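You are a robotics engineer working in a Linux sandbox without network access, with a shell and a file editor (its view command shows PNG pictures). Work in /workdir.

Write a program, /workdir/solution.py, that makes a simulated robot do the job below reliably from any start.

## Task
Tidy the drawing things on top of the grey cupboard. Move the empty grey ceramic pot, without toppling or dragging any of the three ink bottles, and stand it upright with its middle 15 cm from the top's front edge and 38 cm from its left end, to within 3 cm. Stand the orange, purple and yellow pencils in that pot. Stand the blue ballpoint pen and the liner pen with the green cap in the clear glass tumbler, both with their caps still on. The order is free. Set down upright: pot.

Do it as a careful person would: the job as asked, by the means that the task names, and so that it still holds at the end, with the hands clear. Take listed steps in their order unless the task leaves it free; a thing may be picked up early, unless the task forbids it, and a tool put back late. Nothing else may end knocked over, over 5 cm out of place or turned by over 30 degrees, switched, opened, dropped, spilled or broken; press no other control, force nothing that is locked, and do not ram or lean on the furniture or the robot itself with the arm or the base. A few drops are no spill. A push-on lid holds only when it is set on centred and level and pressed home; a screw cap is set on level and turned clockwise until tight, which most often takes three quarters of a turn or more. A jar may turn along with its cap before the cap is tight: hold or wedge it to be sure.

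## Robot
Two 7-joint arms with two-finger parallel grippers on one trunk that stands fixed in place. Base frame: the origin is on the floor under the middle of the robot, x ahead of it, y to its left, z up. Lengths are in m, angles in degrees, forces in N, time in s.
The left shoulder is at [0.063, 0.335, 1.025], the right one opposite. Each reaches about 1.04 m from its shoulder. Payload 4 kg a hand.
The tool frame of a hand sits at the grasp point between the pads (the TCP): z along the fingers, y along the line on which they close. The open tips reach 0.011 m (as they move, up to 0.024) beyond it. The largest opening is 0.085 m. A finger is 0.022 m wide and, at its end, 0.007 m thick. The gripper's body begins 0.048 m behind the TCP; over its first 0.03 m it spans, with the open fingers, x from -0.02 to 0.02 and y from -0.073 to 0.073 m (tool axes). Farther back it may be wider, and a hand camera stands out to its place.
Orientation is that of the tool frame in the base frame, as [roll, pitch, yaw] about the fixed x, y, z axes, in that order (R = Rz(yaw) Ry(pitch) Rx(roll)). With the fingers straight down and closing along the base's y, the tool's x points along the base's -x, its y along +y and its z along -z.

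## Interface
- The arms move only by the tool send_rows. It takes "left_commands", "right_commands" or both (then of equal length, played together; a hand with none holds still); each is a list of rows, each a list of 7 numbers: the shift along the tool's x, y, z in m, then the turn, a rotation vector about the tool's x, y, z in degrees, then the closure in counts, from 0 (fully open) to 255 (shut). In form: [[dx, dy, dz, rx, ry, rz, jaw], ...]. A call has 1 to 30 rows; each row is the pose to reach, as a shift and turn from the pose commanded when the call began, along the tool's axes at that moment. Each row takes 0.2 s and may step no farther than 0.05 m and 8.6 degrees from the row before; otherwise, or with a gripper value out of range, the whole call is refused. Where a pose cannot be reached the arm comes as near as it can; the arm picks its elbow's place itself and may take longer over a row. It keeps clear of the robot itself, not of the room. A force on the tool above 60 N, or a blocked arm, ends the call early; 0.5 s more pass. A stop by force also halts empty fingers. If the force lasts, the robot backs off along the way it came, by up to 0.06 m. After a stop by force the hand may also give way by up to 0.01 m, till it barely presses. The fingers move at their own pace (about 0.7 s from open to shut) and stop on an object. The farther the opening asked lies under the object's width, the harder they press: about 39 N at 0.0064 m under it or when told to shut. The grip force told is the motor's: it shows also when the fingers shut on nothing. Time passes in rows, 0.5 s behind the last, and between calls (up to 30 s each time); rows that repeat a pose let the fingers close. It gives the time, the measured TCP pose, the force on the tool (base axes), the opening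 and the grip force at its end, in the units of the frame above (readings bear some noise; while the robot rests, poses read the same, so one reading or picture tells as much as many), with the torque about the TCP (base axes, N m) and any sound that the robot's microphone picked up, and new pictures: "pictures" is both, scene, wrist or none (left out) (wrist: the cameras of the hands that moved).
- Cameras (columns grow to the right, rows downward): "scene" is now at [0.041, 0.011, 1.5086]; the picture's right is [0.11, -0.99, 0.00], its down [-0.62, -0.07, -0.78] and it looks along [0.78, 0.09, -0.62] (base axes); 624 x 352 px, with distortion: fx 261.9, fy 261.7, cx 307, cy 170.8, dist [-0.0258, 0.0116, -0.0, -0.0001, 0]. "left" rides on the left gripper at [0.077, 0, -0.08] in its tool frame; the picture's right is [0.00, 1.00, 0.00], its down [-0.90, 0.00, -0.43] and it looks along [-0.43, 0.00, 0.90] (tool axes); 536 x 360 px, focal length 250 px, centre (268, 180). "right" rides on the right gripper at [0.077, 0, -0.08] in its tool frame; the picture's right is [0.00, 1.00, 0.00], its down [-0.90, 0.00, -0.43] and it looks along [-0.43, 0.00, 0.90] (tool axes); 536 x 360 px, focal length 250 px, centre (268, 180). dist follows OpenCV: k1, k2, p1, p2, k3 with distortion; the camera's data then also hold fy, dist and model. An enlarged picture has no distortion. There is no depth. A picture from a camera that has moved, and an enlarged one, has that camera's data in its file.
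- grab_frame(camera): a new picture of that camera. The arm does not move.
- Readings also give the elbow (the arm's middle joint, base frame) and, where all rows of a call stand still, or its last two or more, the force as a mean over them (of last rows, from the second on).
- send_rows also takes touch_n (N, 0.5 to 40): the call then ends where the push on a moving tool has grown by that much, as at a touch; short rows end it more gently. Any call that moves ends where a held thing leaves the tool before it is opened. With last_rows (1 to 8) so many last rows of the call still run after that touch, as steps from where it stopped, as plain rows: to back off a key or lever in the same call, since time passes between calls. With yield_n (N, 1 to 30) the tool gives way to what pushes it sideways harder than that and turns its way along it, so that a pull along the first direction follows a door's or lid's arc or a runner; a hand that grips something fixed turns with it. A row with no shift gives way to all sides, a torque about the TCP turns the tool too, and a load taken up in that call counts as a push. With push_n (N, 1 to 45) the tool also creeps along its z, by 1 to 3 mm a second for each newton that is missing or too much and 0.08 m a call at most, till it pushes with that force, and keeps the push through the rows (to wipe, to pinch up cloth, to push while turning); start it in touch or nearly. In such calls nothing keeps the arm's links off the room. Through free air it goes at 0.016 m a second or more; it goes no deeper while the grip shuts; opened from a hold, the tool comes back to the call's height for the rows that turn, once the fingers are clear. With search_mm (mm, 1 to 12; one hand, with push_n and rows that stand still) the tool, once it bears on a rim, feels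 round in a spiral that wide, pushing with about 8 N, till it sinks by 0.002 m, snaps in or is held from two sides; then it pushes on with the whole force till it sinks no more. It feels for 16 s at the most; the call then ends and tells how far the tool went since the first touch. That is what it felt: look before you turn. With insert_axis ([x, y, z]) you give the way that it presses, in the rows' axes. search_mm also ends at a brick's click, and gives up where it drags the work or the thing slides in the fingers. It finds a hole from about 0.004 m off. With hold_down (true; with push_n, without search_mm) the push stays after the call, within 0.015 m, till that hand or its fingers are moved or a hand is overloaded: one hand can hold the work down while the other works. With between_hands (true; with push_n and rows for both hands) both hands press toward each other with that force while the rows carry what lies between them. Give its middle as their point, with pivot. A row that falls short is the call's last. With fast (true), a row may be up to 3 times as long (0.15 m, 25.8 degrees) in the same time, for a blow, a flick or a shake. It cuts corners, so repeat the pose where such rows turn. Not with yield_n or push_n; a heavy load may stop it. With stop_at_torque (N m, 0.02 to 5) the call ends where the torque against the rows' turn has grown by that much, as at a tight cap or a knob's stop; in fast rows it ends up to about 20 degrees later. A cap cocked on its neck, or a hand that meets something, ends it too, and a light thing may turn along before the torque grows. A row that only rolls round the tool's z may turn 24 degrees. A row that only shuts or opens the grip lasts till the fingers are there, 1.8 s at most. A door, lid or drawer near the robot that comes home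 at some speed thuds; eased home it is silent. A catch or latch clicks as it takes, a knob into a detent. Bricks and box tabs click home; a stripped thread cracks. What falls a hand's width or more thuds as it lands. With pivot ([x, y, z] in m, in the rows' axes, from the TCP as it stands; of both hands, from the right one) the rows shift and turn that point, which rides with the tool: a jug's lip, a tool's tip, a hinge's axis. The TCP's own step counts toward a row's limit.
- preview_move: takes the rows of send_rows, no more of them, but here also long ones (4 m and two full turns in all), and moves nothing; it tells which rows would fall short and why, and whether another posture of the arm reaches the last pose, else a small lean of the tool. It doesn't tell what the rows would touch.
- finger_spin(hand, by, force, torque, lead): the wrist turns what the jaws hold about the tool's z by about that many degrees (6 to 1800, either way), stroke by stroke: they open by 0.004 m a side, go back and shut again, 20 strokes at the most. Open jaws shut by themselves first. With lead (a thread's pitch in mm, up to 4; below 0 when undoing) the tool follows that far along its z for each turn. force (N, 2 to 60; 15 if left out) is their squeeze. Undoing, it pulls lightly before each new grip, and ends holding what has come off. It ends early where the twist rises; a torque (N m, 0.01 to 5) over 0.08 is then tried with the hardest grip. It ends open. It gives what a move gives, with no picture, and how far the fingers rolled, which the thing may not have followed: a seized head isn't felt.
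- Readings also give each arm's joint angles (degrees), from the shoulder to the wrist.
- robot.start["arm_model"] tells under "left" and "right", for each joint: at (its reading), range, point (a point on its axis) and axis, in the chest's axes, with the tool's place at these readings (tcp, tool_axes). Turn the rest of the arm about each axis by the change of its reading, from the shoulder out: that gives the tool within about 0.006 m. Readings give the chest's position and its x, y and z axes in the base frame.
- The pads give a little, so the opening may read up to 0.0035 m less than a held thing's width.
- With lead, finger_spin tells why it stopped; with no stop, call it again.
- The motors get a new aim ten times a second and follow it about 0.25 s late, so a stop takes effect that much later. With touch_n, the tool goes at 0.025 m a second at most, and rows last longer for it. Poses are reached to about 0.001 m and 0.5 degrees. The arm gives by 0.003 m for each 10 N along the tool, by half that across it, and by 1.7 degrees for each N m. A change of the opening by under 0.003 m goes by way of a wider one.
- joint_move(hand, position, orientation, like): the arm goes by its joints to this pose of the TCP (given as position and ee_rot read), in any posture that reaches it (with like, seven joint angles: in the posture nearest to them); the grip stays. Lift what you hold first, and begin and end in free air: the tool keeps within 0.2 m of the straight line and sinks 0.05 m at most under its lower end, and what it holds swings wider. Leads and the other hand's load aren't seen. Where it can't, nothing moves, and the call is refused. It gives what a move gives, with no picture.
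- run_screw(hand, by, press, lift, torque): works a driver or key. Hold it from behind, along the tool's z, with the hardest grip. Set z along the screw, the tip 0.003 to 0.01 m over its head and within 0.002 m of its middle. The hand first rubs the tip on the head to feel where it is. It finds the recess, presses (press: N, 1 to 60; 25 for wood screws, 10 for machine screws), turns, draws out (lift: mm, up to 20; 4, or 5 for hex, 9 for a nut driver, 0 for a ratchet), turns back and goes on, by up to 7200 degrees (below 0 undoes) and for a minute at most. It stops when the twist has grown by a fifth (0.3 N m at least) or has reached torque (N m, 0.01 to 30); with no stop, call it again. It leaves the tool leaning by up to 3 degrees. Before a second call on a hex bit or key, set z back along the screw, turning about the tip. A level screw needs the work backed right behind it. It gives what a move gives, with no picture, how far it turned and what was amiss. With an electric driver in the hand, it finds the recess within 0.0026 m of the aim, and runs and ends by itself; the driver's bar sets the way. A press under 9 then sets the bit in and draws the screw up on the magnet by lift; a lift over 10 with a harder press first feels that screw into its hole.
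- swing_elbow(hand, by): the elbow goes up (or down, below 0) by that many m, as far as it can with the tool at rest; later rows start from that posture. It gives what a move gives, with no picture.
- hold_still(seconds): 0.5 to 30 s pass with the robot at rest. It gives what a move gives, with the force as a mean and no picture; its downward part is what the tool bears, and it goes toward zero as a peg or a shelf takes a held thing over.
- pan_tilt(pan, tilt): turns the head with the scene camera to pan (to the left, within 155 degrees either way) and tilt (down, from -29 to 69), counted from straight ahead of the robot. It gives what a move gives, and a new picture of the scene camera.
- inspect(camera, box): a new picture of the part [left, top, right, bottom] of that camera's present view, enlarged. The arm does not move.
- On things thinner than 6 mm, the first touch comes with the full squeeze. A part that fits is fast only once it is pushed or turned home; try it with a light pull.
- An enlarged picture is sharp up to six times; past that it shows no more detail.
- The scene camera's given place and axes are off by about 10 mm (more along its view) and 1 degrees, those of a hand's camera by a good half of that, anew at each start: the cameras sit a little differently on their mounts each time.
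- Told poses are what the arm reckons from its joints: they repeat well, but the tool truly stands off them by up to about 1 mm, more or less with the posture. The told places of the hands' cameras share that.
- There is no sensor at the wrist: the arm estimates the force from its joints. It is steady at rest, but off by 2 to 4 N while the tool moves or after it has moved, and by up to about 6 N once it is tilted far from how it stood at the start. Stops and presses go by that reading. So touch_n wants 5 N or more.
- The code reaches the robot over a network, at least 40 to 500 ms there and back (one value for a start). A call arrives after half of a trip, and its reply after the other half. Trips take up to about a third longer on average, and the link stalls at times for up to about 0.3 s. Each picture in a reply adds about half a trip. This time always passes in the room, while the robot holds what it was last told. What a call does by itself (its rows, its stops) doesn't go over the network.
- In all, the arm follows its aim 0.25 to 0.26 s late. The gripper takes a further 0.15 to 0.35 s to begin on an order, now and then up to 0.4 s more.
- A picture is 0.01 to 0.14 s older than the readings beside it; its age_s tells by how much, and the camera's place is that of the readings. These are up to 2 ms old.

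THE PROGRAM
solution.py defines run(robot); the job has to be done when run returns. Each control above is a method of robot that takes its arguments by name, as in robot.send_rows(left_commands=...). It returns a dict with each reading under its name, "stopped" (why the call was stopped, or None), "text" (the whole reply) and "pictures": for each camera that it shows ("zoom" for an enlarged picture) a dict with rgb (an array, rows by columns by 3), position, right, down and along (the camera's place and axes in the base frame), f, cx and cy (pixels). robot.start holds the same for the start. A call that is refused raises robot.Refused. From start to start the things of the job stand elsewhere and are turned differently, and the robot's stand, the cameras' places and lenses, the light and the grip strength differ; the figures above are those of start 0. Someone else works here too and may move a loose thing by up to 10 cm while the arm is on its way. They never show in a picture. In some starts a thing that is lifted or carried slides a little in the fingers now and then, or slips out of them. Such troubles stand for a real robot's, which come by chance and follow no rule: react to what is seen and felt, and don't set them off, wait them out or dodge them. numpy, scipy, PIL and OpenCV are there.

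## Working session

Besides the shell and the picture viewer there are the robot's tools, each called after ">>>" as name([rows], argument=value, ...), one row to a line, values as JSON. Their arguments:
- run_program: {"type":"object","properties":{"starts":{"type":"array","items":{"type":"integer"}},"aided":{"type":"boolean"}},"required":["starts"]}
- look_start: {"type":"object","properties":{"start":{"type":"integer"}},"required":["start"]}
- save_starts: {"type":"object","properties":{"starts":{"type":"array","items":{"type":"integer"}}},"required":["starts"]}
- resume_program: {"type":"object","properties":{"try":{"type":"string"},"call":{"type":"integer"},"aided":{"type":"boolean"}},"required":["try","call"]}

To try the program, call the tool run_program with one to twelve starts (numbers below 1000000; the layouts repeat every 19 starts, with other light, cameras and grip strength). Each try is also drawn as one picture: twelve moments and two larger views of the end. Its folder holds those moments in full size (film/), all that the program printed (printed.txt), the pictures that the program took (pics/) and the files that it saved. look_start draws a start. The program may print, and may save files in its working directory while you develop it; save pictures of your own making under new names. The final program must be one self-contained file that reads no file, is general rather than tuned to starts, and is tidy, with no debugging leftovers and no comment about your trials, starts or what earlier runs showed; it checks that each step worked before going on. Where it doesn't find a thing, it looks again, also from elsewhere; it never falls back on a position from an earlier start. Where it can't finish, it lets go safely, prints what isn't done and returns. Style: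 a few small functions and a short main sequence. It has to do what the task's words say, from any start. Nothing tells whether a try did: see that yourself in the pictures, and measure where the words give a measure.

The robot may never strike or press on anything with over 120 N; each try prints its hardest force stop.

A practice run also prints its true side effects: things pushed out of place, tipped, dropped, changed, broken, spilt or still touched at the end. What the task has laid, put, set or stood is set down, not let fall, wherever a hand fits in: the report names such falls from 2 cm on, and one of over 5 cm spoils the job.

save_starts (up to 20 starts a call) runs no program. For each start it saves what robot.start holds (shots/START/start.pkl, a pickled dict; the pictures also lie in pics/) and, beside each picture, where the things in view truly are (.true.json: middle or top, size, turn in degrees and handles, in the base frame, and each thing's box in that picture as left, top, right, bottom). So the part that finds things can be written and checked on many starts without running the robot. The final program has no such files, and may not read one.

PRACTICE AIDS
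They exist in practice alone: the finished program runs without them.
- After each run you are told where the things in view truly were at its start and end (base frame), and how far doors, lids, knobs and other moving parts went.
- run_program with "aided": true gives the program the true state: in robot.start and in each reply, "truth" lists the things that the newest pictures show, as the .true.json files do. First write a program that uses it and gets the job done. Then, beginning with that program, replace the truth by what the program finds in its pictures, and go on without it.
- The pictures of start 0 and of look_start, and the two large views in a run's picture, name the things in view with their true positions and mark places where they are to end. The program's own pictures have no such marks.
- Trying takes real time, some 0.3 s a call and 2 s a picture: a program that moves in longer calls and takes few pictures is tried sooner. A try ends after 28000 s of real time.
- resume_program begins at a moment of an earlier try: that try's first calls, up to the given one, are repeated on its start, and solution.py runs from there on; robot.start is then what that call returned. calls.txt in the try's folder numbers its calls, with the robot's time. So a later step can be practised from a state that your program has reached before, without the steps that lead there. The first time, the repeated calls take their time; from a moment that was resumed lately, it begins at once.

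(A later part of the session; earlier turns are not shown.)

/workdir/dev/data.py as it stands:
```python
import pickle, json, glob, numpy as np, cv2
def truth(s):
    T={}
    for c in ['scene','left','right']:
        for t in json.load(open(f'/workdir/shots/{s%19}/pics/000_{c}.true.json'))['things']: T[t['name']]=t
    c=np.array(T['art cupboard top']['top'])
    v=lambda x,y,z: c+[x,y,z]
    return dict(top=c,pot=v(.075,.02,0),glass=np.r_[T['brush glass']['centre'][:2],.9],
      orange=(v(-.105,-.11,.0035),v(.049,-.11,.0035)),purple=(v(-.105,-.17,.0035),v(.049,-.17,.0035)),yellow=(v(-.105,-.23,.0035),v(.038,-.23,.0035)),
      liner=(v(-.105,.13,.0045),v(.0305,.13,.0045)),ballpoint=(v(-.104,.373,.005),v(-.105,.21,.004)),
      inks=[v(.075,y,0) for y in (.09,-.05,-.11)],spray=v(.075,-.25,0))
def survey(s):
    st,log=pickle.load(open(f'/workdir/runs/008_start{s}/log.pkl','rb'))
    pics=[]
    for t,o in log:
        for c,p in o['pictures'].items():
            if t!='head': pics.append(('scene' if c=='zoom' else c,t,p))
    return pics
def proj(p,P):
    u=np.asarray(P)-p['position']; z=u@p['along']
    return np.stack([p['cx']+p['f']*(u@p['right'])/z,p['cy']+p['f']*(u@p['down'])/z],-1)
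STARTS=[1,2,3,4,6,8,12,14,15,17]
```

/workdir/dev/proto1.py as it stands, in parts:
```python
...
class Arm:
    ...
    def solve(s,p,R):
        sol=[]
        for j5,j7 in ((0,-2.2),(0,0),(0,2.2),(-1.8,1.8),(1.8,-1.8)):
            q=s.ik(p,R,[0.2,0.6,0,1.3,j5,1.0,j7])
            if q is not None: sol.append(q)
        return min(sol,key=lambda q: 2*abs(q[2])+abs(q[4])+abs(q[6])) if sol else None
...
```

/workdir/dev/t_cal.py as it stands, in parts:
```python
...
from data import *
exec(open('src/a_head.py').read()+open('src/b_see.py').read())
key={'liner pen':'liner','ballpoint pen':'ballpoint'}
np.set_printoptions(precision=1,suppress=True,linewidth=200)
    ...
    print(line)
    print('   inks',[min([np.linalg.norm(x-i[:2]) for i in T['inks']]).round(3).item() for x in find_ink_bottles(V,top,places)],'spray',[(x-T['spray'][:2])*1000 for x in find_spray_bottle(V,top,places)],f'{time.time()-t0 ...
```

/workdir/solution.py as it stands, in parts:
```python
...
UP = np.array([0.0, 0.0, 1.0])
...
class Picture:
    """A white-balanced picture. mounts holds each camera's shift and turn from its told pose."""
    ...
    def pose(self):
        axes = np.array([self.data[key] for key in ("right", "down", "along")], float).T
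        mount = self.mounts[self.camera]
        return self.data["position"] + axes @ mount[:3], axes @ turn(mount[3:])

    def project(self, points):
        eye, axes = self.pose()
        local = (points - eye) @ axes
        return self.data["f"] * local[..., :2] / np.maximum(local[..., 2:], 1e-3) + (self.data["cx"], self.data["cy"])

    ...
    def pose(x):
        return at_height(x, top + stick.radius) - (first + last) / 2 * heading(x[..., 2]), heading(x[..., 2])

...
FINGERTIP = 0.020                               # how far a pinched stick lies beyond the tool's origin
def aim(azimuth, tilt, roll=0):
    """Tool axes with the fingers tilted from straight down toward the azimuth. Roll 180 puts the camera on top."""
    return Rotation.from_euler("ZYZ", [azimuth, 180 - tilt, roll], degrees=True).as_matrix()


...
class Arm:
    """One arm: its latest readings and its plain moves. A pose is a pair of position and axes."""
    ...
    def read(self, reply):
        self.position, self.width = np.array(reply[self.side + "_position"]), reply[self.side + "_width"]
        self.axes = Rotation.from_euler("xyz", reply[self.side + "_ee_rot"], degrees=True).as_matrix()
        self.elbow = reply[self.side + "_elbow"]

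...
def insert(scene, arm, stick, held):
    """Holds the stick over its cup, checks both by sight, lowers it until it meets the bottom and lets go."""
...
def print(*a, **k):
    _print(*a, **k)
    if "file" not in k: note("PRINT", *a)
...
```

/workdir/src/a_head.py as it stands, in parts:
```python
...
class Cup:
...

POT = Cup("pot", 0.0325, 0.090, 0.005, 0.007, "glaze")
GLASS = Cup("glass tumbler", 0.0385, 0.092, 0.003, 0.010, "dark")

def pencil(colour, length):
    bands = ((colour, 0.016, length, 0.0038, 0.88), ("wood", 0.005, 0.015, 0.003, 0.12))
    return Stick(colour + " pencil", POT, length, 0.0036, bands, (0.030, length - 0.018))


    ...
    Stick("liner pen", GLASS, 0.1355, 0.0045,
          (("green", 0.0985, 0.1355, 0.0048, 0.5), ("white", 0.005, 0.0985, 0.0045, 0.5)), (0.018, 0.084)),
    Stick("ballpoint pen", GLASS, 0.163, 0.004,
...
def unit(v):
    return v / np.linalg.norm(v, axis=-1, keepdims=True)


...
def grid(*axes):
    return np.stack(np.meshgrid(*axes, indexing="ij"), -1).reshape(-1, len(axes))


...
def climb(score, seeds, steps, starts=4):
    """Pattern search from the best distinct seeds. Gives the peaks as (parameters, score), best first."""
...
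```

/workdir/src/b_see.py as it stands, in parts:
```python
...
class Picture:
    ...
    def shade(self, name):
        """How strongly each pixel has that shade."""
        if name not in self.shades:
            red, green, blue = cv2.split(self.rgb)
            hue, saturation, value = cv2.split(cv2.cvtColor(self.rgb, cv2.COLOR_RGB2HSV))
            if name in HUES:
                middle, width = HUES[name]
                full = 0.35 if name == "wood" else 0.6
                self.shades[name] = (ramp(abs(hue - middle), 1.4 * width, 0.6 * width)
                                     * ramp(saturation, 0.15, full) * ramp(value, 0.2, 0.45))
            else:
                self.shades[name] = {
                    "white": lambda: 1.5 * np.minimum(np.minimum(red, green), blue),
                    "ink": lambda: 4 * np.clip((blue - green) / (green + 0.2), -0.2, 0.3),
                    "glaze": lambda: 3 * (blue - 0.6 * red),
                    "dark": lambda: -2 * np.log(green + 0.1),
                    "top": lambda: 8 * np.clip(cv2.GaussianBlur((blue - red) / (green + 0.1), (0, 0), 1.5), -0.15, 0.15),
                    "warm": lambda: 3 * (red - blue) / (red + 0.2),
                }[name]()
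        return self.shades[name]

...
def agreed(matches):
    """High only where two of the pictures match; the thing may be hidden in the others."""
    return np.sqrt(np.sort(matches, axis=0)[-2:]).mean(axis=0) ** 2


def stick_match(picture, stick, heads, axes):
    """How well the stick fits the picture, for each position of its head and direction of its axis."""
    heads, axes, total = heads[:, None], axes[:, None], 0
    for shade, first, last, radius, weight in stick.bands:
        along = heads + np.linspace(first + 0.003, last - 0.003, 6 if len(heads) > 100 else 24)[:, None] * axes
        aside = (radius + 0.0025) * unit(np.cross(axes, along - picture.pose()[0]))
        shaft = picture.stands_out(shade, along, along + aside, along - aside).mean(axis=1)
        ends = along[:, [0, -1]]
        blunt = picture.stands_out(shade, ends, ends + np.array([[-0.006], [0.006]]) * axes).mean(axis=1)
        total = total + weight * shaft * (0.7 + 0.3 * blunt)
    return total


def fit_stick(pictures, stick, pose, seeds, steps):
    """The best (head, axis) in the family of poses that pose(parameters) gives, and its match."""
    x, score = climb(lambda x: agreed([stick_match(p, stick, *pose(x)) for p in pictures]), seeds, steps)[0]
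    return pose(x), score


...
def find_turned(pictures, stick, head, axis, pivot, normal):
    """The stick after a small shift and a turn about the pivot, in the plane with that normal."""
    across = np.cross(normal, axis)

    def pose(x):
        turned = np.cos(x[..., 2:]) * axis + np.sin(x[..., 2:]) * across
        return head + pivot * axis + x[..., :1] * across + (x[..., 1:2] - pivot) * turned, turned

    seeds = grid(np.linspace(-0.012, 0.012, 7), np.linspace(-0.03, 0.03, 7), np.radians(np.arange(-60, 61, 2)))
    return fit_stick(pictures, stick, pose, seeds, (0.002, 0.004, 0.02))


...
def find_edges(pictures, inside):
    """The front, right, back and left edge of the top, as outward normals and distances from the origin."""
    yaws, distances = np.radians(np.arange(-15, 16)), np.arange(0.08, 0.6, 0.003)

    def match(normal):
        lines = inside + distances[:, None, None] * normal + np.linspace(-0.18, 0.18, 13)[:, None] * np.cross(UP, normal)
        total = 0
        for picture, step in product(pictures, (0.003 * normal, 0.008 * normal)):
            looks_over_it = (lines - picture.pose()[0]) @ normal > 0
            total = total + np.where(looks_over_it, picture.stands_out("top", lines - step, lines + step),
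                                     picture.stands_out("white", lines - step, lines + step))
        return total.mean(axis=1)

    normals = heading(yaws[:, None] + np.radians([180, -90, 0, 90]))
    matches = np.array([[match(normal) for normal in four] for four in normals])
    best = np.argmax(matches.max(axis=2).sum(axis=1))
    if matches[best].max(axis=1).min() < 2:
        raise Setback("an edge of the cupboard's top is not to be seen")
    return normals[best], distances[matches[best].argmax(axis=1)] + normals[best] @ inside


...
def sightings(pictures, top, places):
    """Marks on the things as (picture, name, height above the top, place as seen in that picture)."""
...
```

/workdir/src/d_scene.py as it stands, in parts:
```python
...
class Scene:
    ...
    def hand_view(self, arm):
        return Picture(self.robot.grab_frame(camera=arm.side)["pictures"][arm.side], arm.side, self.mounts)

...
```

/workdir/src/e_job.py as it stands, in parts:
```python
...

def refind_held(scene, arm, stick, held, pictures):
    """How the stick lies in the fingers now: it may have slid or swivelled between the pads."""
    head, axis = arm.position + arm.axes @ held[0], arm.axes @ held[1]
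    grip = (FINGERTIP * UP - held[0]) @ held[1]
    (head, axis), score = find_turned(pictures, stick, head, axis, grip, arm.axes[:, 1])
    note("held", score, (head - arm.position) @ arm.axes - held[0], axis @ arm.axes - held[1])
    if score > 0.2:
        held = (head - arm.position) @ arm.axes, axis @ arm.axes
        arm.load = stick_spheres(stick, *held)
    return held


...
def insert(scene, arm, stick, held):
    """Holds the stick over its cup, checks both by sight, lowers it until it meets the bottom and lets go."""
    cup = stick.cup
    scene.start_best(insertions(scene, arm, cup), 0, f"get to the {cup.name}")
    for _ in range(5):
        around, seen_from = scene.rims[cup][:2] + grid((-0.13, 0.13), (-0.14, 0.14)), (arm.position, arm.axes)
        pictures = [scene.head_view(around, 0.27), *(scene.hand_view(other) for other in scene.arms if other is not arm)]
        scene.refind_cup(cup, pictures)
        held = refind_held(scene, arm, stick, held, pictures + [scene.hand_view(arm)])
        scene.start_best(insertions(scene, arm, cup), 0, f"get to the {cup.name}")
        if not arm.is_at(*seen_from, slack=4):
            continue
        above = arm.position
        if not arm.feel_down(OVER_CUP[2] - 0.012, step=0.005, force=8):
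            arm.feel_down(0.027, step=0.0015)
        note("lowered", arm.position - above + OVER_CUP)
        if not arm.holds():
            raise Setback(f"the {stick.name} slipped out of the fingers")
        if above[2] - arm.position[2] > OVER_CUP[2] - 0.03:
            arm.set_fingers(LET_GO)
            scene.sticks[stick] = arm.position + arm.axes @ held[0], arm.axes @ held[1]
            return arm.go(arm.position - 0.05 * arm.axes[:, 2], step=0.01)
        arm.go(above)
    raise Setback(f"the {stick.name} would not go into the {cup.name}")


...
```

```bash
cd /workdir; for s in 1 2 3 5; do echo "== $s"; grep -E 'PRINT|PREVIEW|refind|held|lowered|close|pinch|thud|left the tool|swing' runs/010_start$s/notes.txt | cut -c1-130 | grep -v 'close 0.[78]' | tr '\n' ';' | sed 's/refind glass tumbler/G/g; s/refind pot/P/g' | cut -c1-3800; echo; done
```

```text
== 1
[35] P [0.828 0.071 0.993] 0.797;[37] P [0.827 0.071 0.993] 0.804;[55] pinch left 0.018 True 5;[58] close 0.901 [0.002 0.001 0.   ] [ 1.    -0.002  0.   ];[68] G [0.768 0.298 0.995] 0.339;[69] held 0.525 [-0.    -0.    -0.017] [ 0.017 -0.     0.116];[73] G [0.768 0.298 0.995] 0.332;[74] held 0.525 [-0.004 -0.    -0.012] [ 0.03  -0.     0.113];[78] G [0.768 0.298 0.995] 0.332;[79] held 0.564 [-0.001  0.    -0.004] [ 0.015 -0.     0.042];[84] lowered [ 0.    -0.     0.001];[97] pinch left 0.053 True 5;[110] G [0.769 0.297 0.995] 0.301;[111] held 0.66 [-0.002 -0.    -0.001] [0.    0.    0.002];[116] lowered [-0.    -0.001 -0.   ];[129] pinch right 0.03 True 30;[132] close 0.697 [0.008 0.001 0.   ] [ 1.    -0.009  0.   ];[142] P [0.68  0.043 0.993] 0.611;[143] held 0.706 [ 0.011 -0.    -0.001] [-0.007  0.    -0.013];[148] lowered [ 0.     0.001 -0.009];[161] pinch right 0.03 True 5;[174] P [0.679 0.043 0.993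] 0.368;[175] held 0.622 [-0.001  0.     0.003] [-0.003  0.    -0.042];[180] lowered [ 0.001 -0.    -0.008];[193] pinch right 0.03 True 5;[206] P [0.679 0.042 0.993] 0.317;[207] held 0.761 [-0.002 -0.     0.001] [-0.002 -0.    -0.03 ];[212] lowered [-0.     0.002 -0.008];[221] PRINT All done.;

== 2
[35] P [0.777 0.072 0.995] 0.809;[37] P [0.777 0.072 0.995] 0.797;[56] pinch left 0.018 True 5;[69] G [0.776 0.319 0.997] 0.32;[70] held 0.499 [-0.002 -0.    -0.037] [0.054 0.    0.248];[74] G [0.775 0.319 0.997] 0.333;[75] held 0.545 [ 0.    -0.     0.001] [-0.006  0.    -0.017];[80] lowered [-0.001 -0.    -0.001];[93] pinch left 0.053 True 5;[106] G [0.784 0.316 0.997] 0.351;[107] held 0.612 [ 0.001  0.    -0.001] [-0.001  0.    -0.013];[112] lowered [-0.  0. -0.];[125] pinch right 0.03 True 30;[128] close 0.692 [-0.002  0.     0.   ] [ 1.    -0.002  0.   ];[138] P [0.628 0.043 0.995] 0.548;[139] held 0.615 [-0.001 -0.     0.003] [0.024 0.    0.038];[144] lowered [-0.     0.001 -0.01 ];[157] pinch right 0.03 True 5;[170] P [0.628 0.042 0.995] 0.424;[171] held 0.583 [-0.001  0.    -0.001] [0.    0.    0.005];[176] lowered [ 0.    -0.    -0.009];[189] pinch right 0.03 True 5;[202] P [0.627 0.042 0.995] 0.271;[203] held 0.648 [ 0.002  0.    -0.002] [-0.001 -0.    -0.007];[208] lowered [ 0.    0.   -0.01];[217] PRINT All done.;

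== 3
[35] P [ 0.676 -0.044  0.994] 0.241;[35] PRINT Trying again: the pot is not where it was;[46] P [0.679 0.033 0.994] 0.802;[48] P [0.679 0.032 0.994] 0.797;[67] pinch left 0.018 True 5;[80] G [0.882 0.072 0.996] 0.296;[81] held 0.481 [ 0.004  0.    -0.003] [-0.002  0.    -0.022];[86] lowered [ 0.    -0.    -0.002];[100] pinch left 0.053 True 5;[113] G [0.882 0.071 0.996] 0.273;[114] held 0.696 [-0.002 -0.    -0.   ] [ 0. -0.  0.];[119] lowered [-0.     0.001 -0.003];[160] pinch right 0.03 True 30;[173] P [ 0.632 -0.009  0.994] 0.625;[174] held 0.67 [ 0.005 -0.     0.003] [-0.015 -0.    -0.026];[179] lowered [ 0.     0.001 -0.005];[220] pinch right 0.03 True 5;[233] P [ 0.631 -0.009  0.994] 0.337;[234] held 0.625 [ 0.004  0.    -0.005] [-0.003  0.    -0.037];[239] lowered [-0.     0.001 -0.005];[280] pinch right 0.03 True 5;[294] P [ 0.631 -0.009  0.994] 0.45;[295] held 0.735 [ 0.001  0.    -0.   ] [-0.    -0.    -0.005];[300] lowered [ 0.     0.    -0.008];[337] PRINT All done.;

== 5
[35] P [0.778 0.02  0.992] 0.809;[37] P [0.778 0.02  0.992] 0.816;[56] pinch left 0.018 True 5;[57] close 0.901 [0.002 0.001 0.   ] [1.    0.006 0.   ];[69] G [0.793 0.208 0.994] 0.535;[70] held 0.492 [-0.002  0.    -0.017] [0.019 0.    0.123];[74] G [0.793 0.208 0.994] 0.513;[75] held 0.535 [-0.002  0.    -0.009] [ 0.024 -0.     0.089];[79] G [0.793 0.209 0.994] 0.51;[80] held 0.534 [-0. -0. -0.] [0.002 0.    0.007];[85] lowered [-0.001  0.    -0.002];[98] pinch left 0.053 True 5;[111] G [0.8   0.203 0.994] 0.445;[112] held 0.674 [-0.001  0.     0.001] [-0.001 -0.    -0.01 ];[117] lowered [ 0.    -0.001 -0.001];[130] pinch right 0.03 True 30;[143] P [ 0.627 -0.009  0.992] 0.545;[144] held 0.676 [0.001 0.    0.002] [0.009 0.    0.015];[149] lowered [ 0.001 -0.    -0.008];[162] pinch right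 0.03 True 5;[175] P [ 0.626 -0.009  0.992] 0.377;[176] held 0.536 [-0.004 -0.    -0.006] [0.005 0.    0.042];[181] lowered [ 0.     0.    -0.011];[194] pinch right 0.03 True 5;[208] P [ 0.626 -0.008  0.992] 0.325;[209] held 0.664 [ 0.002  0.    -0.008] [ 0.003 -0.     0.03 ];[214] lowered [-0.    -0.    -0.008];[223] PRINT All done.;
```

View /workdir/runs/010_start2/film.png

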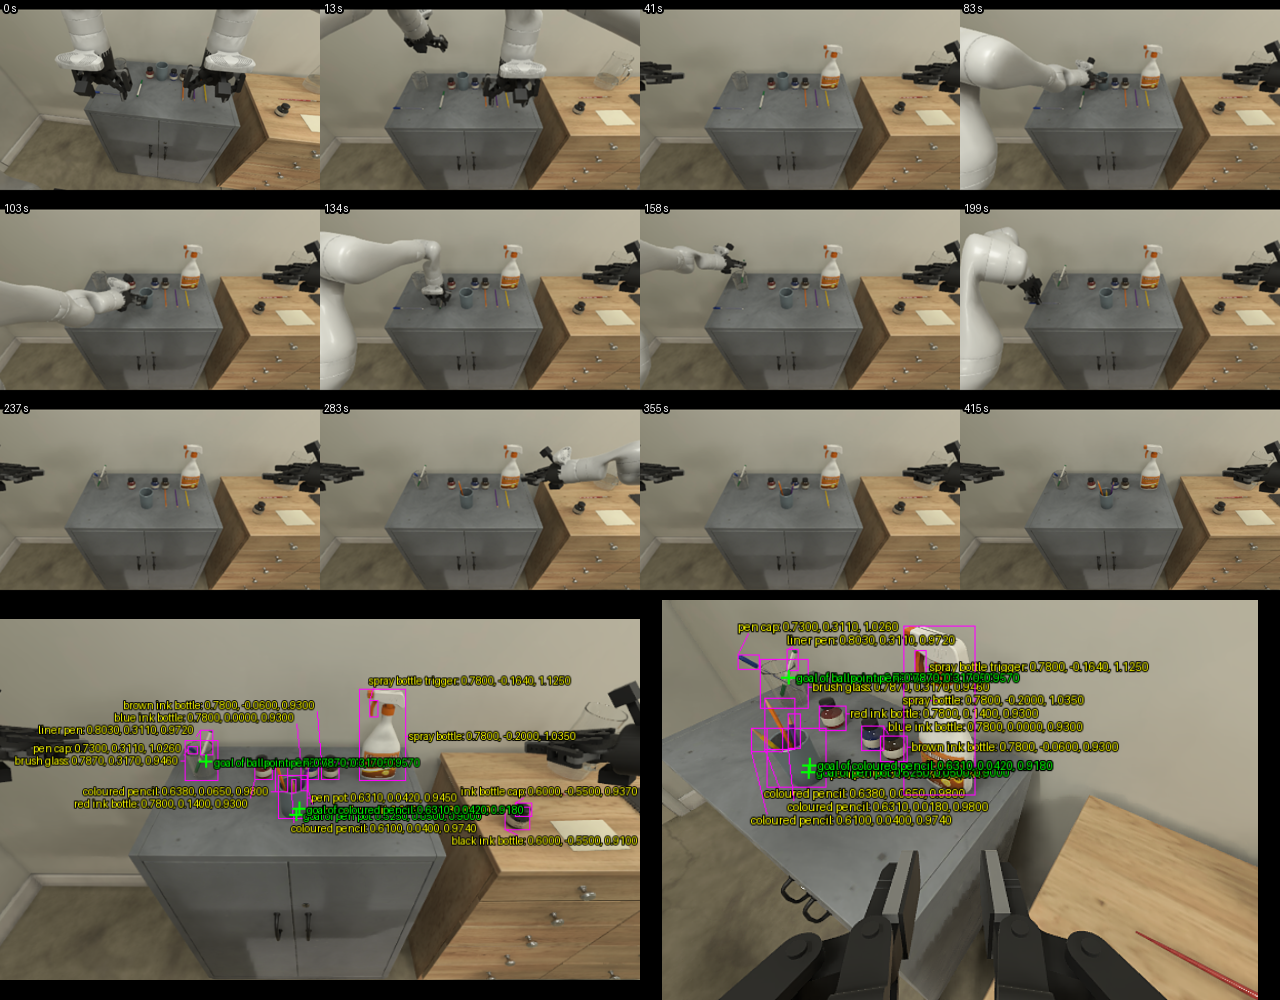

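```bash
cd /workdir; ls -l --time-style=full-iso runs/010_start*/solution.py runs/010_start*/log.pkl runs/010_start*/pics/000_scene.png runs/009_start0/solution.py runs/009_start0/log.pkl | awk '{print $7,$9}'; cat > dev/replay.py <<'E'
import pickle,sys,time,glob
sys.path.insert(0,'/workdir/dev')
from types import SimpleNamespace as NS
from PIL import Image
from data import truth
exec(''.join(open(f).read() for f in sorted(glob.glob('/workdir/src/*.py'))))
np.set_printoptions(precision=3,suppress=True,linewidth=200)
def note(*a): pass
def load(run):
    st,log,cal=pickle.load(open(f'/workdir/runs/{run}/log.pkl','rb')); return st,log,cal
def pic(entry,cal):
    (c,d),=entry[3]['pictures'].items(); return Picture(d,'scene' if c=='zoom' else c,cal['mounts'])
def arm_at(st,log,i,side):
    a=Arm(NS(start=st),side)
    for e in log[:i+1]:
        if side+'_position' in e[3]: a.read(e[3])
    return a
def crop(p,centre,half,out=400,marks=()):
    u,v=p.project(centre); m=half*p.data['f']/np.linalg.norm(centre-p.pose()[0]); k=out/(2*m)
    M=np.array([[k,0,out/2-k*(u-.5)],[0,k,out/2-k*(v-.5)]]); im=cv2.warpAffine(p.data['rgb'],M,(out,out),flags=cv2.INTER_CUBIC)
    for pts,col in marks:
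        for a in (p.project(np.array(pts))-(u,v))*k+out/2: cv2.circle(im,tuple(np.clip(a,-999,999).round().astype(int).tolist()),2,col,-1)
    return im
def sheet(tiles,cols):
    tiles=tiles+[tiles[0]*0]*(-len(tiles)%cols)
    Image.fromarray(np.vstack([np.hstack(tiles[i:i+cols]) for i in range(0,len(tiles),cols)])).save('/workdir/dev/m.png')
E
cat > dev/t_held.py <<'E'
exec(open('/workdir/dev/replay.py').read())
tiles=[]
for run,idx in (('010_start2',(66,71)),('010_start5',(66,76))):
    st,log,cal=load(run)
    for i in idx:
        print([e[0] for e in log[i:i+3]])
        a=arm_at(st,log,i,'left'); R=aim(0,5); 
        ax=R.T@np.array([1,0,0]); head=FINGERTIP*UP-0.018*ax
        pts=[a.position+a.axes@(head+s*ax) for s in (0,0.03,0.06,0.0985,0.1355)]
        for e in log[i:i+3]: tiles.append(crop(pic(e,cal),pts[2],0.11,330,[(pts,(255,0,0))]))
sheet(tiles,6)
E
python dev/t_held.py
```

```text
09:51:30.614810888 runs/009_start0/log.pkl
09:42:18.651547449 runs/009_start0/solution.py
10:31:17.934703676 runs/010_start1/log.pkl
00:00:00.000000000 runs/010_start1/pics/000_scene.png
10:20:26.687391842 runs/010_start1/solution.py
10:32:14.546701134 runs/010_start2/log.pkl
00:00:00.000000000 runs/010_start2/pics/000_scene.png
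10:20:26.496864989 runs/010_start2/solution.py
10:39:20.206682018 runs/010_start3/log.pkl
00:00:00.000000000 runs/010_start3/pics/000_scene.png
10:20:23.482623779 runs/010_start3/solution.py
10:31:33.862702961 runs/010_start5/log.pkl
00:00:00.000000000 runs/010_start5/pics/000_scene.png
10:20:26.001209011 runs/010_start5/solution.py
['send_rows', 'inspect', 'grab_frame']Traceback (most recent call last):
  File "/workdir/dev/t_held.py", line 10, in <module>
    for e in log[i:i+3]: tiles.append(crop(pic(e,cal),pts[2],0.11,330,[(pts,(255,0,0))]))
                                           ~~~^^^^^^^
  File "<string>", line 12, in pic
ValueError: not enough values to unpack (expected 1, got 0)
```

View /workdir/dev/m.png

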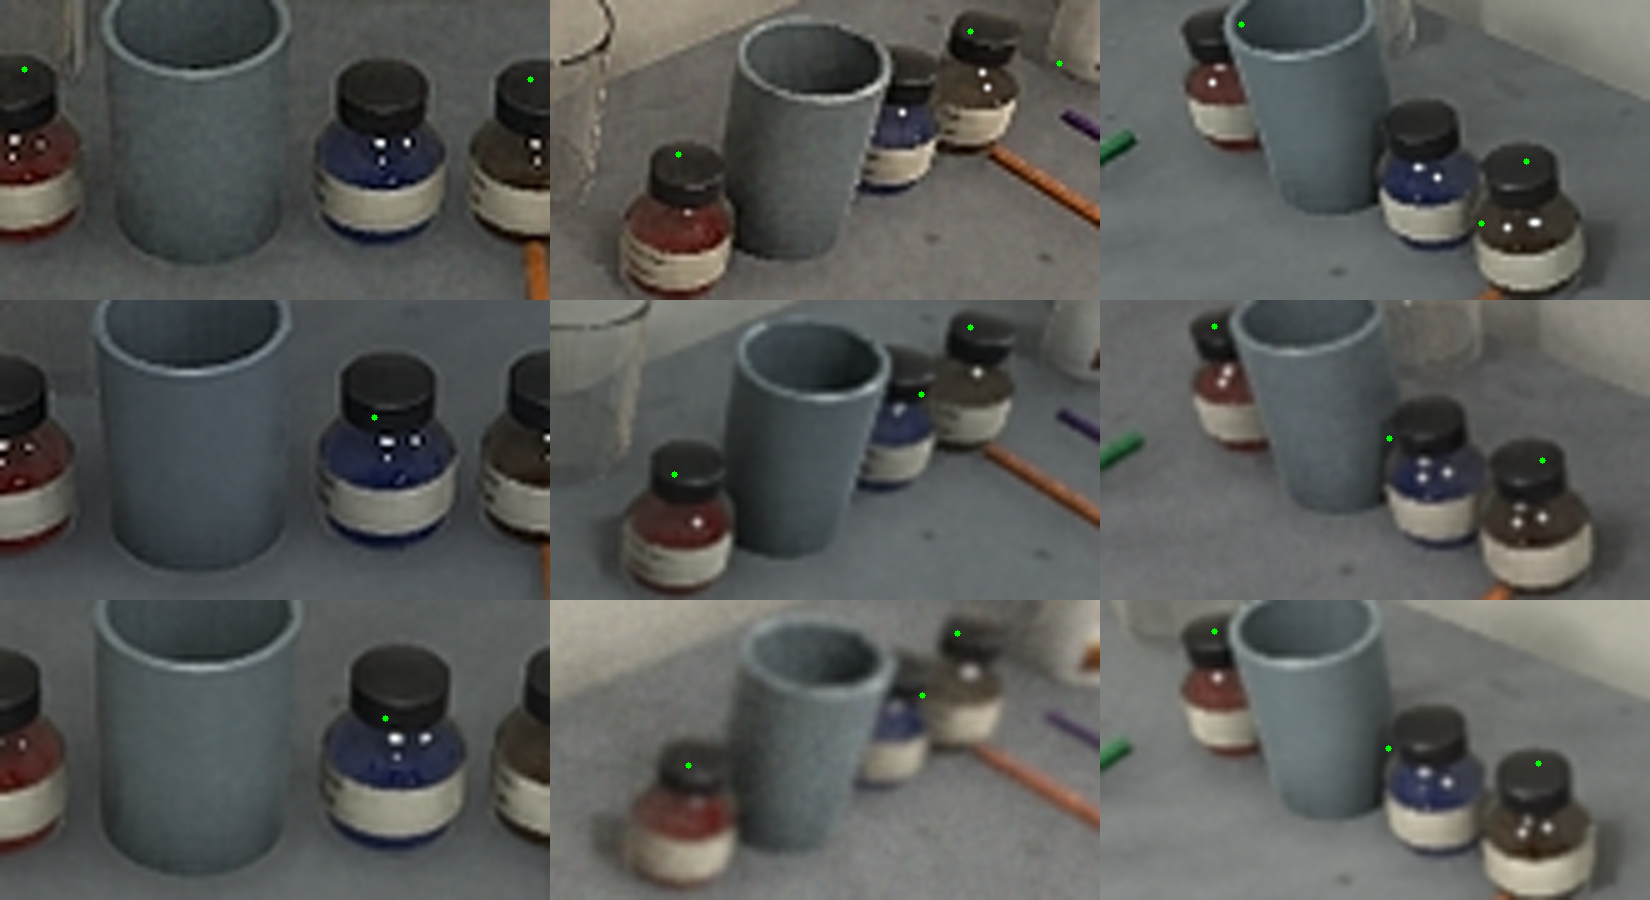

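```bash
cd /workdir; sed -i "s/(66,71)/(67,72)/; s/(66,76)/(67,77)/" dev/t_held.py; python dev/t_held.py
```

```text
['inspect', 'grab_frame', 'grab_frame']
['inspect', 'grab_frame', 'grab_frame']
['inspect', 'grab_frame', 'grab_frame']
['inspect', 'grab_frame', 'grab_frame']
```

View /workdir/dev/m.png

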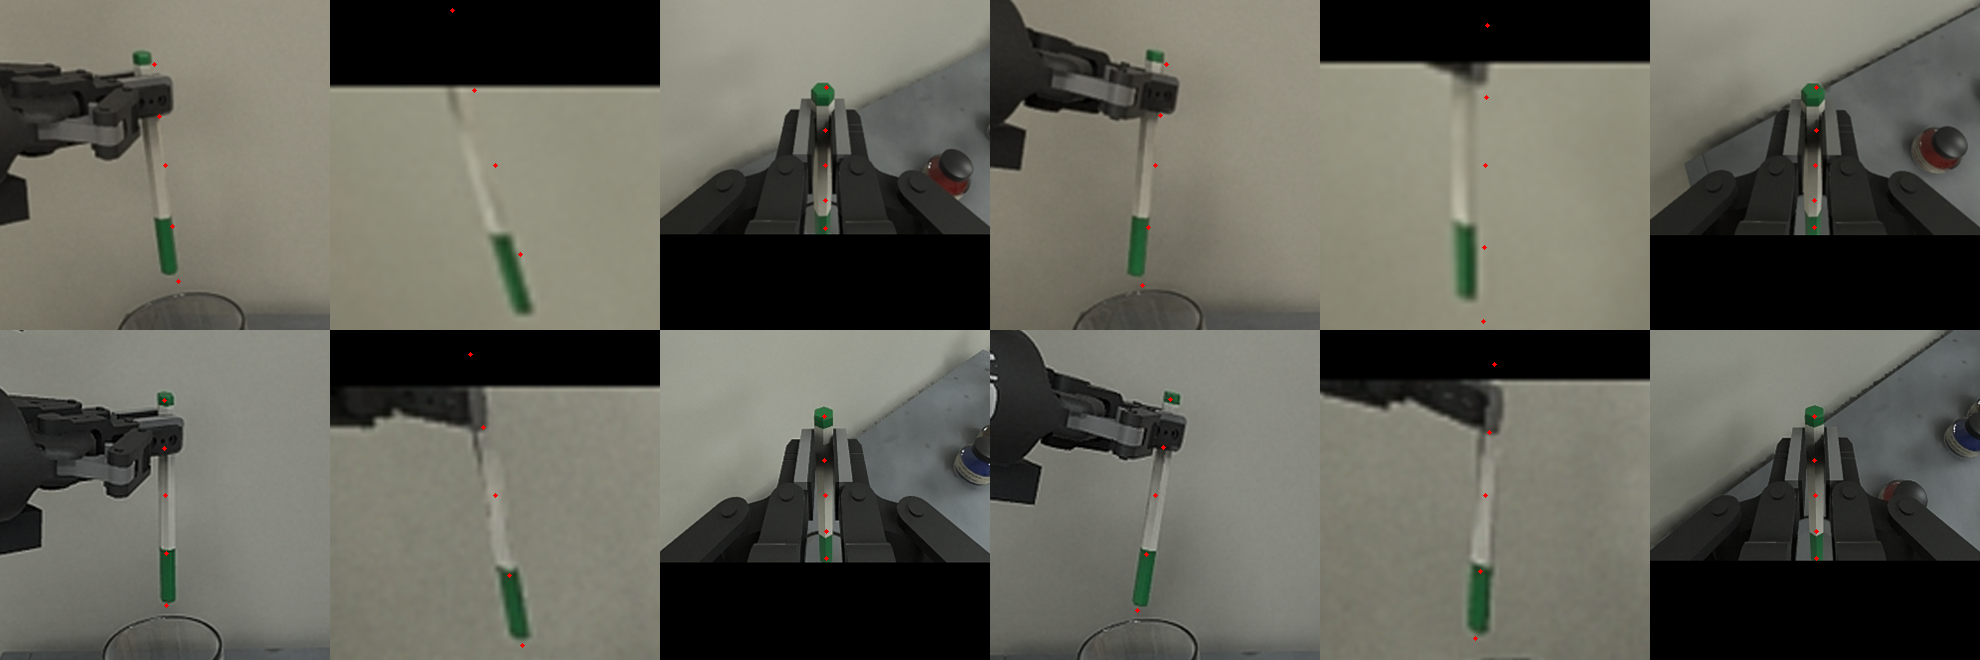

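```bash
cd /workdir; cat > dev/t_bias.py <<'E'
exec(open('/workdir/dev/replay.py').read())
from data import survey,STARTS
key={'liner pen':'liner','ballpoint pen':'ballpoint'}
wide=grid(np.arange(.45,1.0,.003),np.arange(-.45,.45,.003))
np.set_printoptions(precision=1)
acc={}
for s in STARTS[:8]:
    T=truth(s); top,marks,m=pickle.load(open(f'dev/cal_{s}.pkl','rb'))
    P=[Picture(d,cam,m) for cam,t,d in survey(s)]
    fn=f'dev/seen_{s}.pkl'
    seen=sightings(P,top,wide)
    # triangulate each mark freely
    for name in dict.fromkeys(n for _,n,_,_ in seen):
        obs=[(p,x) for p,n,_,x in seen if n==name]
        if len(obs)<3: continue
        A=np.zeros((3,3)); b=np.zeros(3)
        for p,x in obs:
            e=p.pose()[0]; d=unit(x-e); M=(np.eye(3)-np.outer(d,d))*(p.data['f']/np.linalg.norm(x-e))**2; A+=M; b+=M@e
        X=np.linalg.solve(A,b)
        t=T['pot']+.09*UP if name=='pot' else T['glass']+.092*UP if name=='glass tumbler' else T[key.get(name[0],name[0].split()[0])][int(name[1]>0)]
        acc.setdefault(name,[]).append((X-t)*1000)
for k,v in acc.items(): print(k,len(v),np.mean(v,0),np.std(v,0))
E
python dev/t_bias.py
```

```text
('liner pen', 0) 8 [ 0.4 -1.7  4.9] [0.9 0.4 0.9]
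('liner pen', 0.1355) 8 [ 1.4 -0.1  2.5] [1.  0.4 1.3]
('ballpoint pen', 0) 7 [-1.7  1.4  2.9] [1.  0.6 1. ]
('ballpoint pen', 0.163) 7 [-2.4  1.8  2.8] [0.9 0.7 1.9]
('orange pencil', 0) 8 [ 2.7 -0.9  3.4] [0.4 0.3 1. ]
('orange pencil', 0.154) 8 [ 2.4 -0.7  3.5] [0.4 0.5 1.2]
('purple pencil', 0) 8 [ 3.9 -0.5  2.3] [0.9 0.5 1.2]
('purple pencil', 0.154) 8 [ 3.1 -0.8  3.8] [1.  0.4 1.4]
('yellow pencil', 0) 8 [ 2.1 -0.9  2.6] [0.5 0.6 0.9]
('yellow pencil', 0.143) 8 [ 1.7 -0.7  3.3] [0.4 0.6 1.2]
pot 6 [-1.1 -0.8  2.3] [0.7 0.6 1.4]
glass tumbler 8 [-0.8  0.6  1.4] [1.2 0.7 1. ]
```

```bash
cd /workdir; python - <<'E'
s=open('src/b_see.py').read()
s=s.replace('''"top": lambda: 8 * np.clip(cv2.GaussianBlur((blue - red) / (green + 0.1), (0, 0), 1.5), -0.15, 0.15),''','''"top": lambda: 3 * cv2.GaussianBlur(blue - red, (0, 0), 1.0),''')
s=s.replace('''        along = heads + np.linspace(first + 0.003, last - 0.003, 6 if len(heads) > 100 else 24)[:, None] * axes
''','''        inset = min(0.003, (last - first) / 3)
        along = heads + np.linspace(first + inset, last - inset, 6 if len(heads) > 100 else 24)[:, None] * axes
''')
s=s.replace('''def fit_stick(pictures, stick, pose, seeds, steps):
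    """The best (head, axis) in the family of poses that pose(parameters) gives, and its match."""
    x, score = climb(lambda x: agreed([stick_match(p, stick, *pose(x)) for p in pictures]), seeds, steps)[0]
    return pose(x), score
''','''def fit_stick(pictures, stick, pose, seeds, steps, doubt=0.0):
    """The best (head, axis) of those that pose(parameters) gives, and its match. doubt favours small parameters."""
    def match(x):
        return agreed([stick_match(p, stick, *pose(x)) for p in pictures]) - np.sum(doubt * abs(x), axis=1)

    x, score = climb(match, seeds, steps)[0]
    return pose(x), score
''')
s=s.replace('seeds, (0.002, 0.004, 0.02))','seeds, (0.002, 0.004, 0.02), doubt=np.array([2, 1, 0.12]))')
s=s.replace('''    if matches[best].max(axis=1).min() < 2:''','''    note(matches[best].max(axis=1))
    if matches[best].max(axis=1).min() < 1:''')
open('src/b_see.py','w').write(s)
h=open('src/a_head.py').read()
h=h.replace('Cup("pot", 0.0325, 0.090, 0.005, 0.007,','Cup("pot", 0.0325, 0.089, 0.005, 0.004,').replace('Cup("glass tumbler", 0.0385, 0.092, 0.003, 0.010,','Cup("glass tumbler", 0.0385, 0.090, 0.003, 0.010,')
h=h.replace('(colour, 0.016, length, 0.0038, 0.88), ("wood", 0.005, 0.015,','(colour, 0.020, length, 0.0038, 0.88), ("wood", 0.007, 0.018,')
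h=h.replace('''(("green", 0.0985, 0.1355, 0.0048, 0.5), ("white", 0.005, 0.0985, 0.0045, 0.5)), (0.018, 0.084)),''','''(("green", 0.0985, 0.1355, 0.0048, 0.45), ("white", 0.005, 0.0985, 0.0045, 0.4), ("green", 0.0, 0.005, 0.0045, 0.15)),
          (0.018, 0.084)),''')
open('src/a_head.py','w').write(h)
s=open('src/e_job.py').read()
s=s.replace('pictures + [scene.hand_view(arm)])','pictures)')
open('src/e_job.py','w').write(s)
t=open('dev/t_cal.py').read()
t=t.replace("exec(open('src/a_head.py').read()+open('src/b_see.py').read())","exec(open('src/a_head.py').read()+open('src/b_see.py').read())\ndef note(*a): print(*a,end=' ')")
t=t[:t.index("    print('   inks'")]
open('dev/t_cal.py','w').write(t)
E
(OMP_NUM_THREADS=1 python dev/t_cal.py 0 5 x > dev/o1.txt 2>&1 &  OMP_NUM_THREADS=1 python dev/t_cal.py 5 10 x > dev/o2.txt 2>&1; wait); cat dev/o1.txt dev/o2.txt
```

```text
[6.7 5.4 2.9 4.1] 1 0.9013 edges 0.0 [  -4.7   -5.5 -172.3   -6.5] 1.0s
   | lin 0.77 [ 1.3 -0.6] | bal 0.64 [0.2 1.7] | ora 0.71 [2.6 0.3] | pur 0.67 [ 0.5 -0.4] | yel 0.76 [-0.1 -0. ] | pot 0.19 [ -62.  -230.8] f0.19 | glass 0.54 [0.  0.7] f0.12
[4.2 5.4 2.9 3.6] 2 0.9034 edges 0.0 [  -3.1 -152.  -170.9   -4. ] 1.6s
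   | lin 0.76 [ 1.1 -0.6] | bal 0.58 [-0.2  1.6] | ora 0.71 [ 4.1 -0.8] | pur 0.72 [ 0.5 -1.5] | yel 0.78 [-0.2 -1.2] | pot 0.20 [ -60.5 -233.8] f0.20 | glass 0.55 [0. 1.] f0.12
[4.9 5.1 2.9 4.3] 3 0.9027 edges 0.0 [  -6.4 -152.5 -170.6   -6.5] 1.0s
   | lin 0.78 [ 1.6 -1.8] | bal 0.65 [-0.4  0.2] | ora 0.75 [ 3.5 -1.1] | pur 0.72 [ 2.6 -1.4] | yel 0.79 [ 2.1 -1.3] | pot 0.20 [ -58.  -229.5] f0.20 | glass 0.13 [-268. -146.] f0.13
[6.  5.4 2.8 4.2] 4 0.9028 edges 0.0 [  -3.4 -153.  -170.6   -6. ] 1.5s
   | lin 0.72 [ 1.9 -1.4] | bal 0.60 [0.6 1. ] | ora 0.72 [ 3.  -1.4] | pur 0.67 [ 1.5 -1.5] | yel 0.77 [-0.6 -1.1] | pot 0.20 [ -63.2 -238.8] f0.20 | glass 0.14 [-157.   -26.3] f0.14
[5.5 5.2 2.8 5.3] 6 0.9012 edges 0.0 [  -2.9 -152.2 -171.1   -3.8] 1.3s
   | lin 0.68 [ 1.3 -0.9] | bal 0.57 [-0.1  2. ] | ora 0.72 [ 2.1 -1.1] | pur 0.67 [ 0.5 -1.1] | yel 0.76 [-1.1 -0.8] | pot 0.21 [ -63.7 -225.3] f0.21 | glass 0.15 [-163.  -403.8] f0.15
[4.7 5.4 2.8 4.1] 8 0.9011 edges 0.0 [  -1.9 -152.4 -169.1   -6.6] 1.0s
   | lin 0.75 [ 0.1 -2.3] | bal 0.53 [-4.   0.6] | ora 0.73 [ 1.6 -1.8] | pur 0.71 [ 0.5 -1.5] | yel 0.79 [ 0.  -1.3] | pot 0.20 [ -59.2 -234.5] f0.20 | glass 0.14 [-180.2 -301. ] f0.14
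[3.6 5.2 3.2 4.1] 12 0.9035 edges 1.0 [  -0.8 -153.9 -173.2   -5.1] 1.2s
   | lin 0.80 [-0.2 -0.5] | bal 0.63 [-3.3  1. ] | ora 0.73 [ 2. -1.] | pur 0.75 [ 0.5 -0.7] | yel 0.71 [161.7   0.1] | pot 0.21 [ -60.7 -231.5] f0.21 | glass 0.15 [-257.7 -180.8] f0.15
[5.5 5.3 2.9 4.2] 14 0.9019 edges 0.0 [  -5.7 -155.7 -171.3   -6.3] 1.4s
Traceback (most recent call last):
  File "/workdir/dev/t_cal.py", line 27, in <module>
    line+=f' | {k.name[:3]} {sc:.2f} {(pose[0]-h)[:2]*1000}'
                                       ~~~~^^^
TypeError: 'NoneType' object is not subscriptable
```

```bash
cd /workdir; python - <<'E'
s=open('src/b_see.py').read()
s=s.replace('''"top": lambda: 3 * cv2.GaussianBlur(blue - red, (0, 0), 1.0),''','''"top": lambda: 8 * np.clip(cv2.GaussianBlur((blue - red) / (green + 0.1), (0, 0), 1.5), -0.15, 0.15),''')
s=s.replace('''    note(matches[best].max(axis=1))
    if matches[best].max(axis=1).min() < 1:''','''    if matches[best].max(axis=1).min() < 2:''')
s=s.replace('''    return normals[best], distances[matches[best].argmax(axis=1)] + normals[best] @ inside''','''    colour_fringe = 0.005
    return normals[best], distances[matches[best].argmax(axis=1)] + colour_fringe + normals[best] @ inside''')
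open('src/b_see.py','w').write(s)
E
(OMP_NUM_THREADS=1 python dev/t_cal.py 0 5 > dev/o1.txt 2>&1 &  OMP_NUM_THREADS=1 python dev/t_cal.py 5 10 x > dev/o2.txt 2>&1; wait); cat dev/o1.txt dev/o2.txt; grep -E 'dict_values' runs/010_start3/notes.txt | cut -c1-140
```

```text
1 0.9013 edges 0.0 [ 0.3 -0.5 -2.3 -1.5] 1.9s
   | lin 0.77 [ 1.3 -0.6] | bal 0.64 [0.2 1.7] | ora 0.71 [2.8 0.3] | pur 0.67 [ 0.5 -0.4] | yel 0.76 [-0.1 -0. ] | pot 0.43 [-1.2 -0.8] f0.19 | glass 0.54 [0.  0.7] f0.12
2 0.9034 edges 0.0 [ 1.9 -0.  -0.9 -2. ] 1.3s
   | lin 0.76 [ 1.1 -0.6] | bal 0.58 [-0.2  1.5] | ora 0.71 [ 4.3 -0.8] | pur 0.72 [ 0.5 -1.5] | yel 0.78 [-0.4 -1.1] | pot 0.50 [-0.2 -1.3] f0.20 | glass 0.55 [0. 1.] f0.15
3 0.9027 edges 0.0 [-1.4 -0.5 -0.6 -1.5] 1.1s
   | lin 0.78 [ 1.6 -1.8] | bal 0.65 [-0.4  0.2] | ora 0.75 [ 3.4 -1.4] | pur 0.72 [ 2.6 -1.4] | yel 0.79 [ 2.5 -1.4] | pot 0.50 [-1.  -0.8] f0.20 | glass 0.35 [0.8 0.2] f0.15
4 0.9028 edges 0.0 [ 1.6 -1.  -0.6 -1. ] 1.4s
   | lin 0.72 [ 1.9 -1.4] | bal 0.59 [0.6 0.9] | ora 0.72 [ 3.1 -1.4] | pur 0.67 [ 1.5 -1.5] | yel 0.76 [-0.7 -1.1] | pot 0.43 [-2.  -1.5] f0.20 | glass 0.40 [-1.2 -1.3] f0.14
6 0.9012 edges 0.0 [ 2.1 -0.2 -1.1 -1.8] 1.1s
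   | lin 0.68 [ 1.3 -0.9] | bal 0.57 [-0.1  2.1] | ora 0.72 [ 2.6 -1.1] | pur 0.67 [ 0.5 -1.1] | yel 0.76 [-1.1 -0.8] | pot 0.34 [-1.  -1.5] f0.21 | glass 0.46 [0.5 1.2] f0.17
8 0.9011 edges 0.0 [ 3.1 -0.4 -2.1 -1.6] 1.0s
   | lin 0.75 [ 0.1 -2.3] | bal 0.53 [-4.   0.6] | ora 0.73 [ 1.6 -1.8] | pur 0.71 [ 0.5 -1.5] | yel 0.79 [ 0.3 -1.1] | pot 0.44 [-2.5 -0.3] f0.20 | glass 0.52 [-2.  1.] f0.14
12 0.9035 edges 0.0 [ 3.4 -1.3 -2.4 -0.7] 1.0s
   | lin 0.80 [-0.2 -0.5] | bal 0.63 [-3.3  1. ] | ora 0.73 [ 2.1 -1. ] | pur 0.75 [ 0.5 -0.7] | yel 0.79 [ 0.1 -0.7] | pot 0.51 [-2. -0.] f0.21 | glass 0.59 [-1.5  1.2] f0.15
14 0.9019 edges 0.0 [-0.7 -0.7 -1.3 -1.3] 1.4s
   | lin 0.73 [ 1.9 -0.8] | bal 0.54 [0.5 1.4] | ora 0.71 [ 2.5 -0.7] | pur 0.61 [ 1.6 -0.3] | yel 0.74 [-0.4 -0. ] | pot 0.35 [-1.  -0.8] f0.19 | glass 0.44 [0.  0.2] f0.12
15 0.9023 edges 0.0 [ 2.4 -3.4 -4.4 -1.6] 1.0s
   | lin 0.71 [ 1.3 -0.2] | bal 0.56 [-0.5  1.2] | ora 0.74 [ 2.1 -0.8] | pur 0.72 [ 1.  -0.4] | yel 0.79 [ 0.1 -0. ] | pot 0.54 [-1.7 -1.3] f0.20 | glass 0.40 [-1.2 -1. ] f0.14
17 0.9015 edges 0.0 [ 3.2 -0.1 -5.2 -1.9] 1.0s
   | lin 0.77 [-0.2 -2.1] | bal 0.63 [-1.9 -0. ] | ora 0.74 [ 1.8 -1.5] | pur 0.70 [ 0.5 -1.1] | yel 0.77 [-0.5 -1.1] | pot 0.46 [-2.2 -1.8] f0.20 | glass 0.58 [-3.5 -0.5] f0.18
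[31] dict_values([(array([0.779, 0.02 , 0.994]), 0.4828994870185852), (array([0.891, 0.074, 0.996]), 0.3556953966617584)]) dict_values([[arr
[42] dict_values([(array([0.681, 0.03 , 0.994]), 0.580700159072876), (array([0.891, 0.073, 0.996]), 0.3411775529384613)]) dict_values([[arra
[63] dict_values([(array([ 0.632, -0.01 ,  0.994]), 0.6181902885437012), (array([0.891, 0.074, 0.996]), 0.3324238061904907)]) dict_values([[
[96] dict_values([(array([ 0.632, -0.009,  0.994]), 0.6245848536491394), (array([0.89 , 0.074, 0.996]), 0.31835585832595825)]) dict_values([
[128] dict_values([(array([ 0.632, -0.009,  0.994]), 0.6193715333938599), (array([0.881, 0.071, 0.996]), 0.2498536854982376)]) dict_values([
[156] dict_values([(array([ 0.633, -0.009,  0.994]), 0.7559506893157959), (array([0.891, 0.073, 0.996]), 0.640308678150177)]) dict_values([[
[188] dict_values([(array([ 0.632, -0.009,  0.994]), 0.4649113118648529), (array([0.882, 0.071, 0.996]), 0.25766411423683167)]) dict_values(
[216] dict_values([(array([ 0.632, -0.01 ,  0.994]), 0.6181082725524902), (array([0.891, 0.074, 0.996]), 0.6450839042663574)]) dict_values([
[248] dict_values([(array([ 0.632, -0.01 ,  0.994]), 0.4395114481449127), (array([0.891, 0.073, 0.996]), 0.25499361753463745)]) dict_values(
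[276] dict_values([(array([ 0.632, -0.01 ,  0.994]), 0.5765157341957092), (array([0.89 , 0.074, 0.996]), 0.620548665523529)]) dict_values([[
[309] dict_values([(array([ 0.631, -0.009,  0.994]), 0.3483480215072632), (array([0.881, 0.071, 0.996]), 0.2548191547393799)]) dict_values([
[337] dict_values([(array([ 0.632, -0.009,  0.994]), 0.4689374566078186), (array([0.891, 0.073, 0.996]), 0.6300632953643799)]) dict_values([
```

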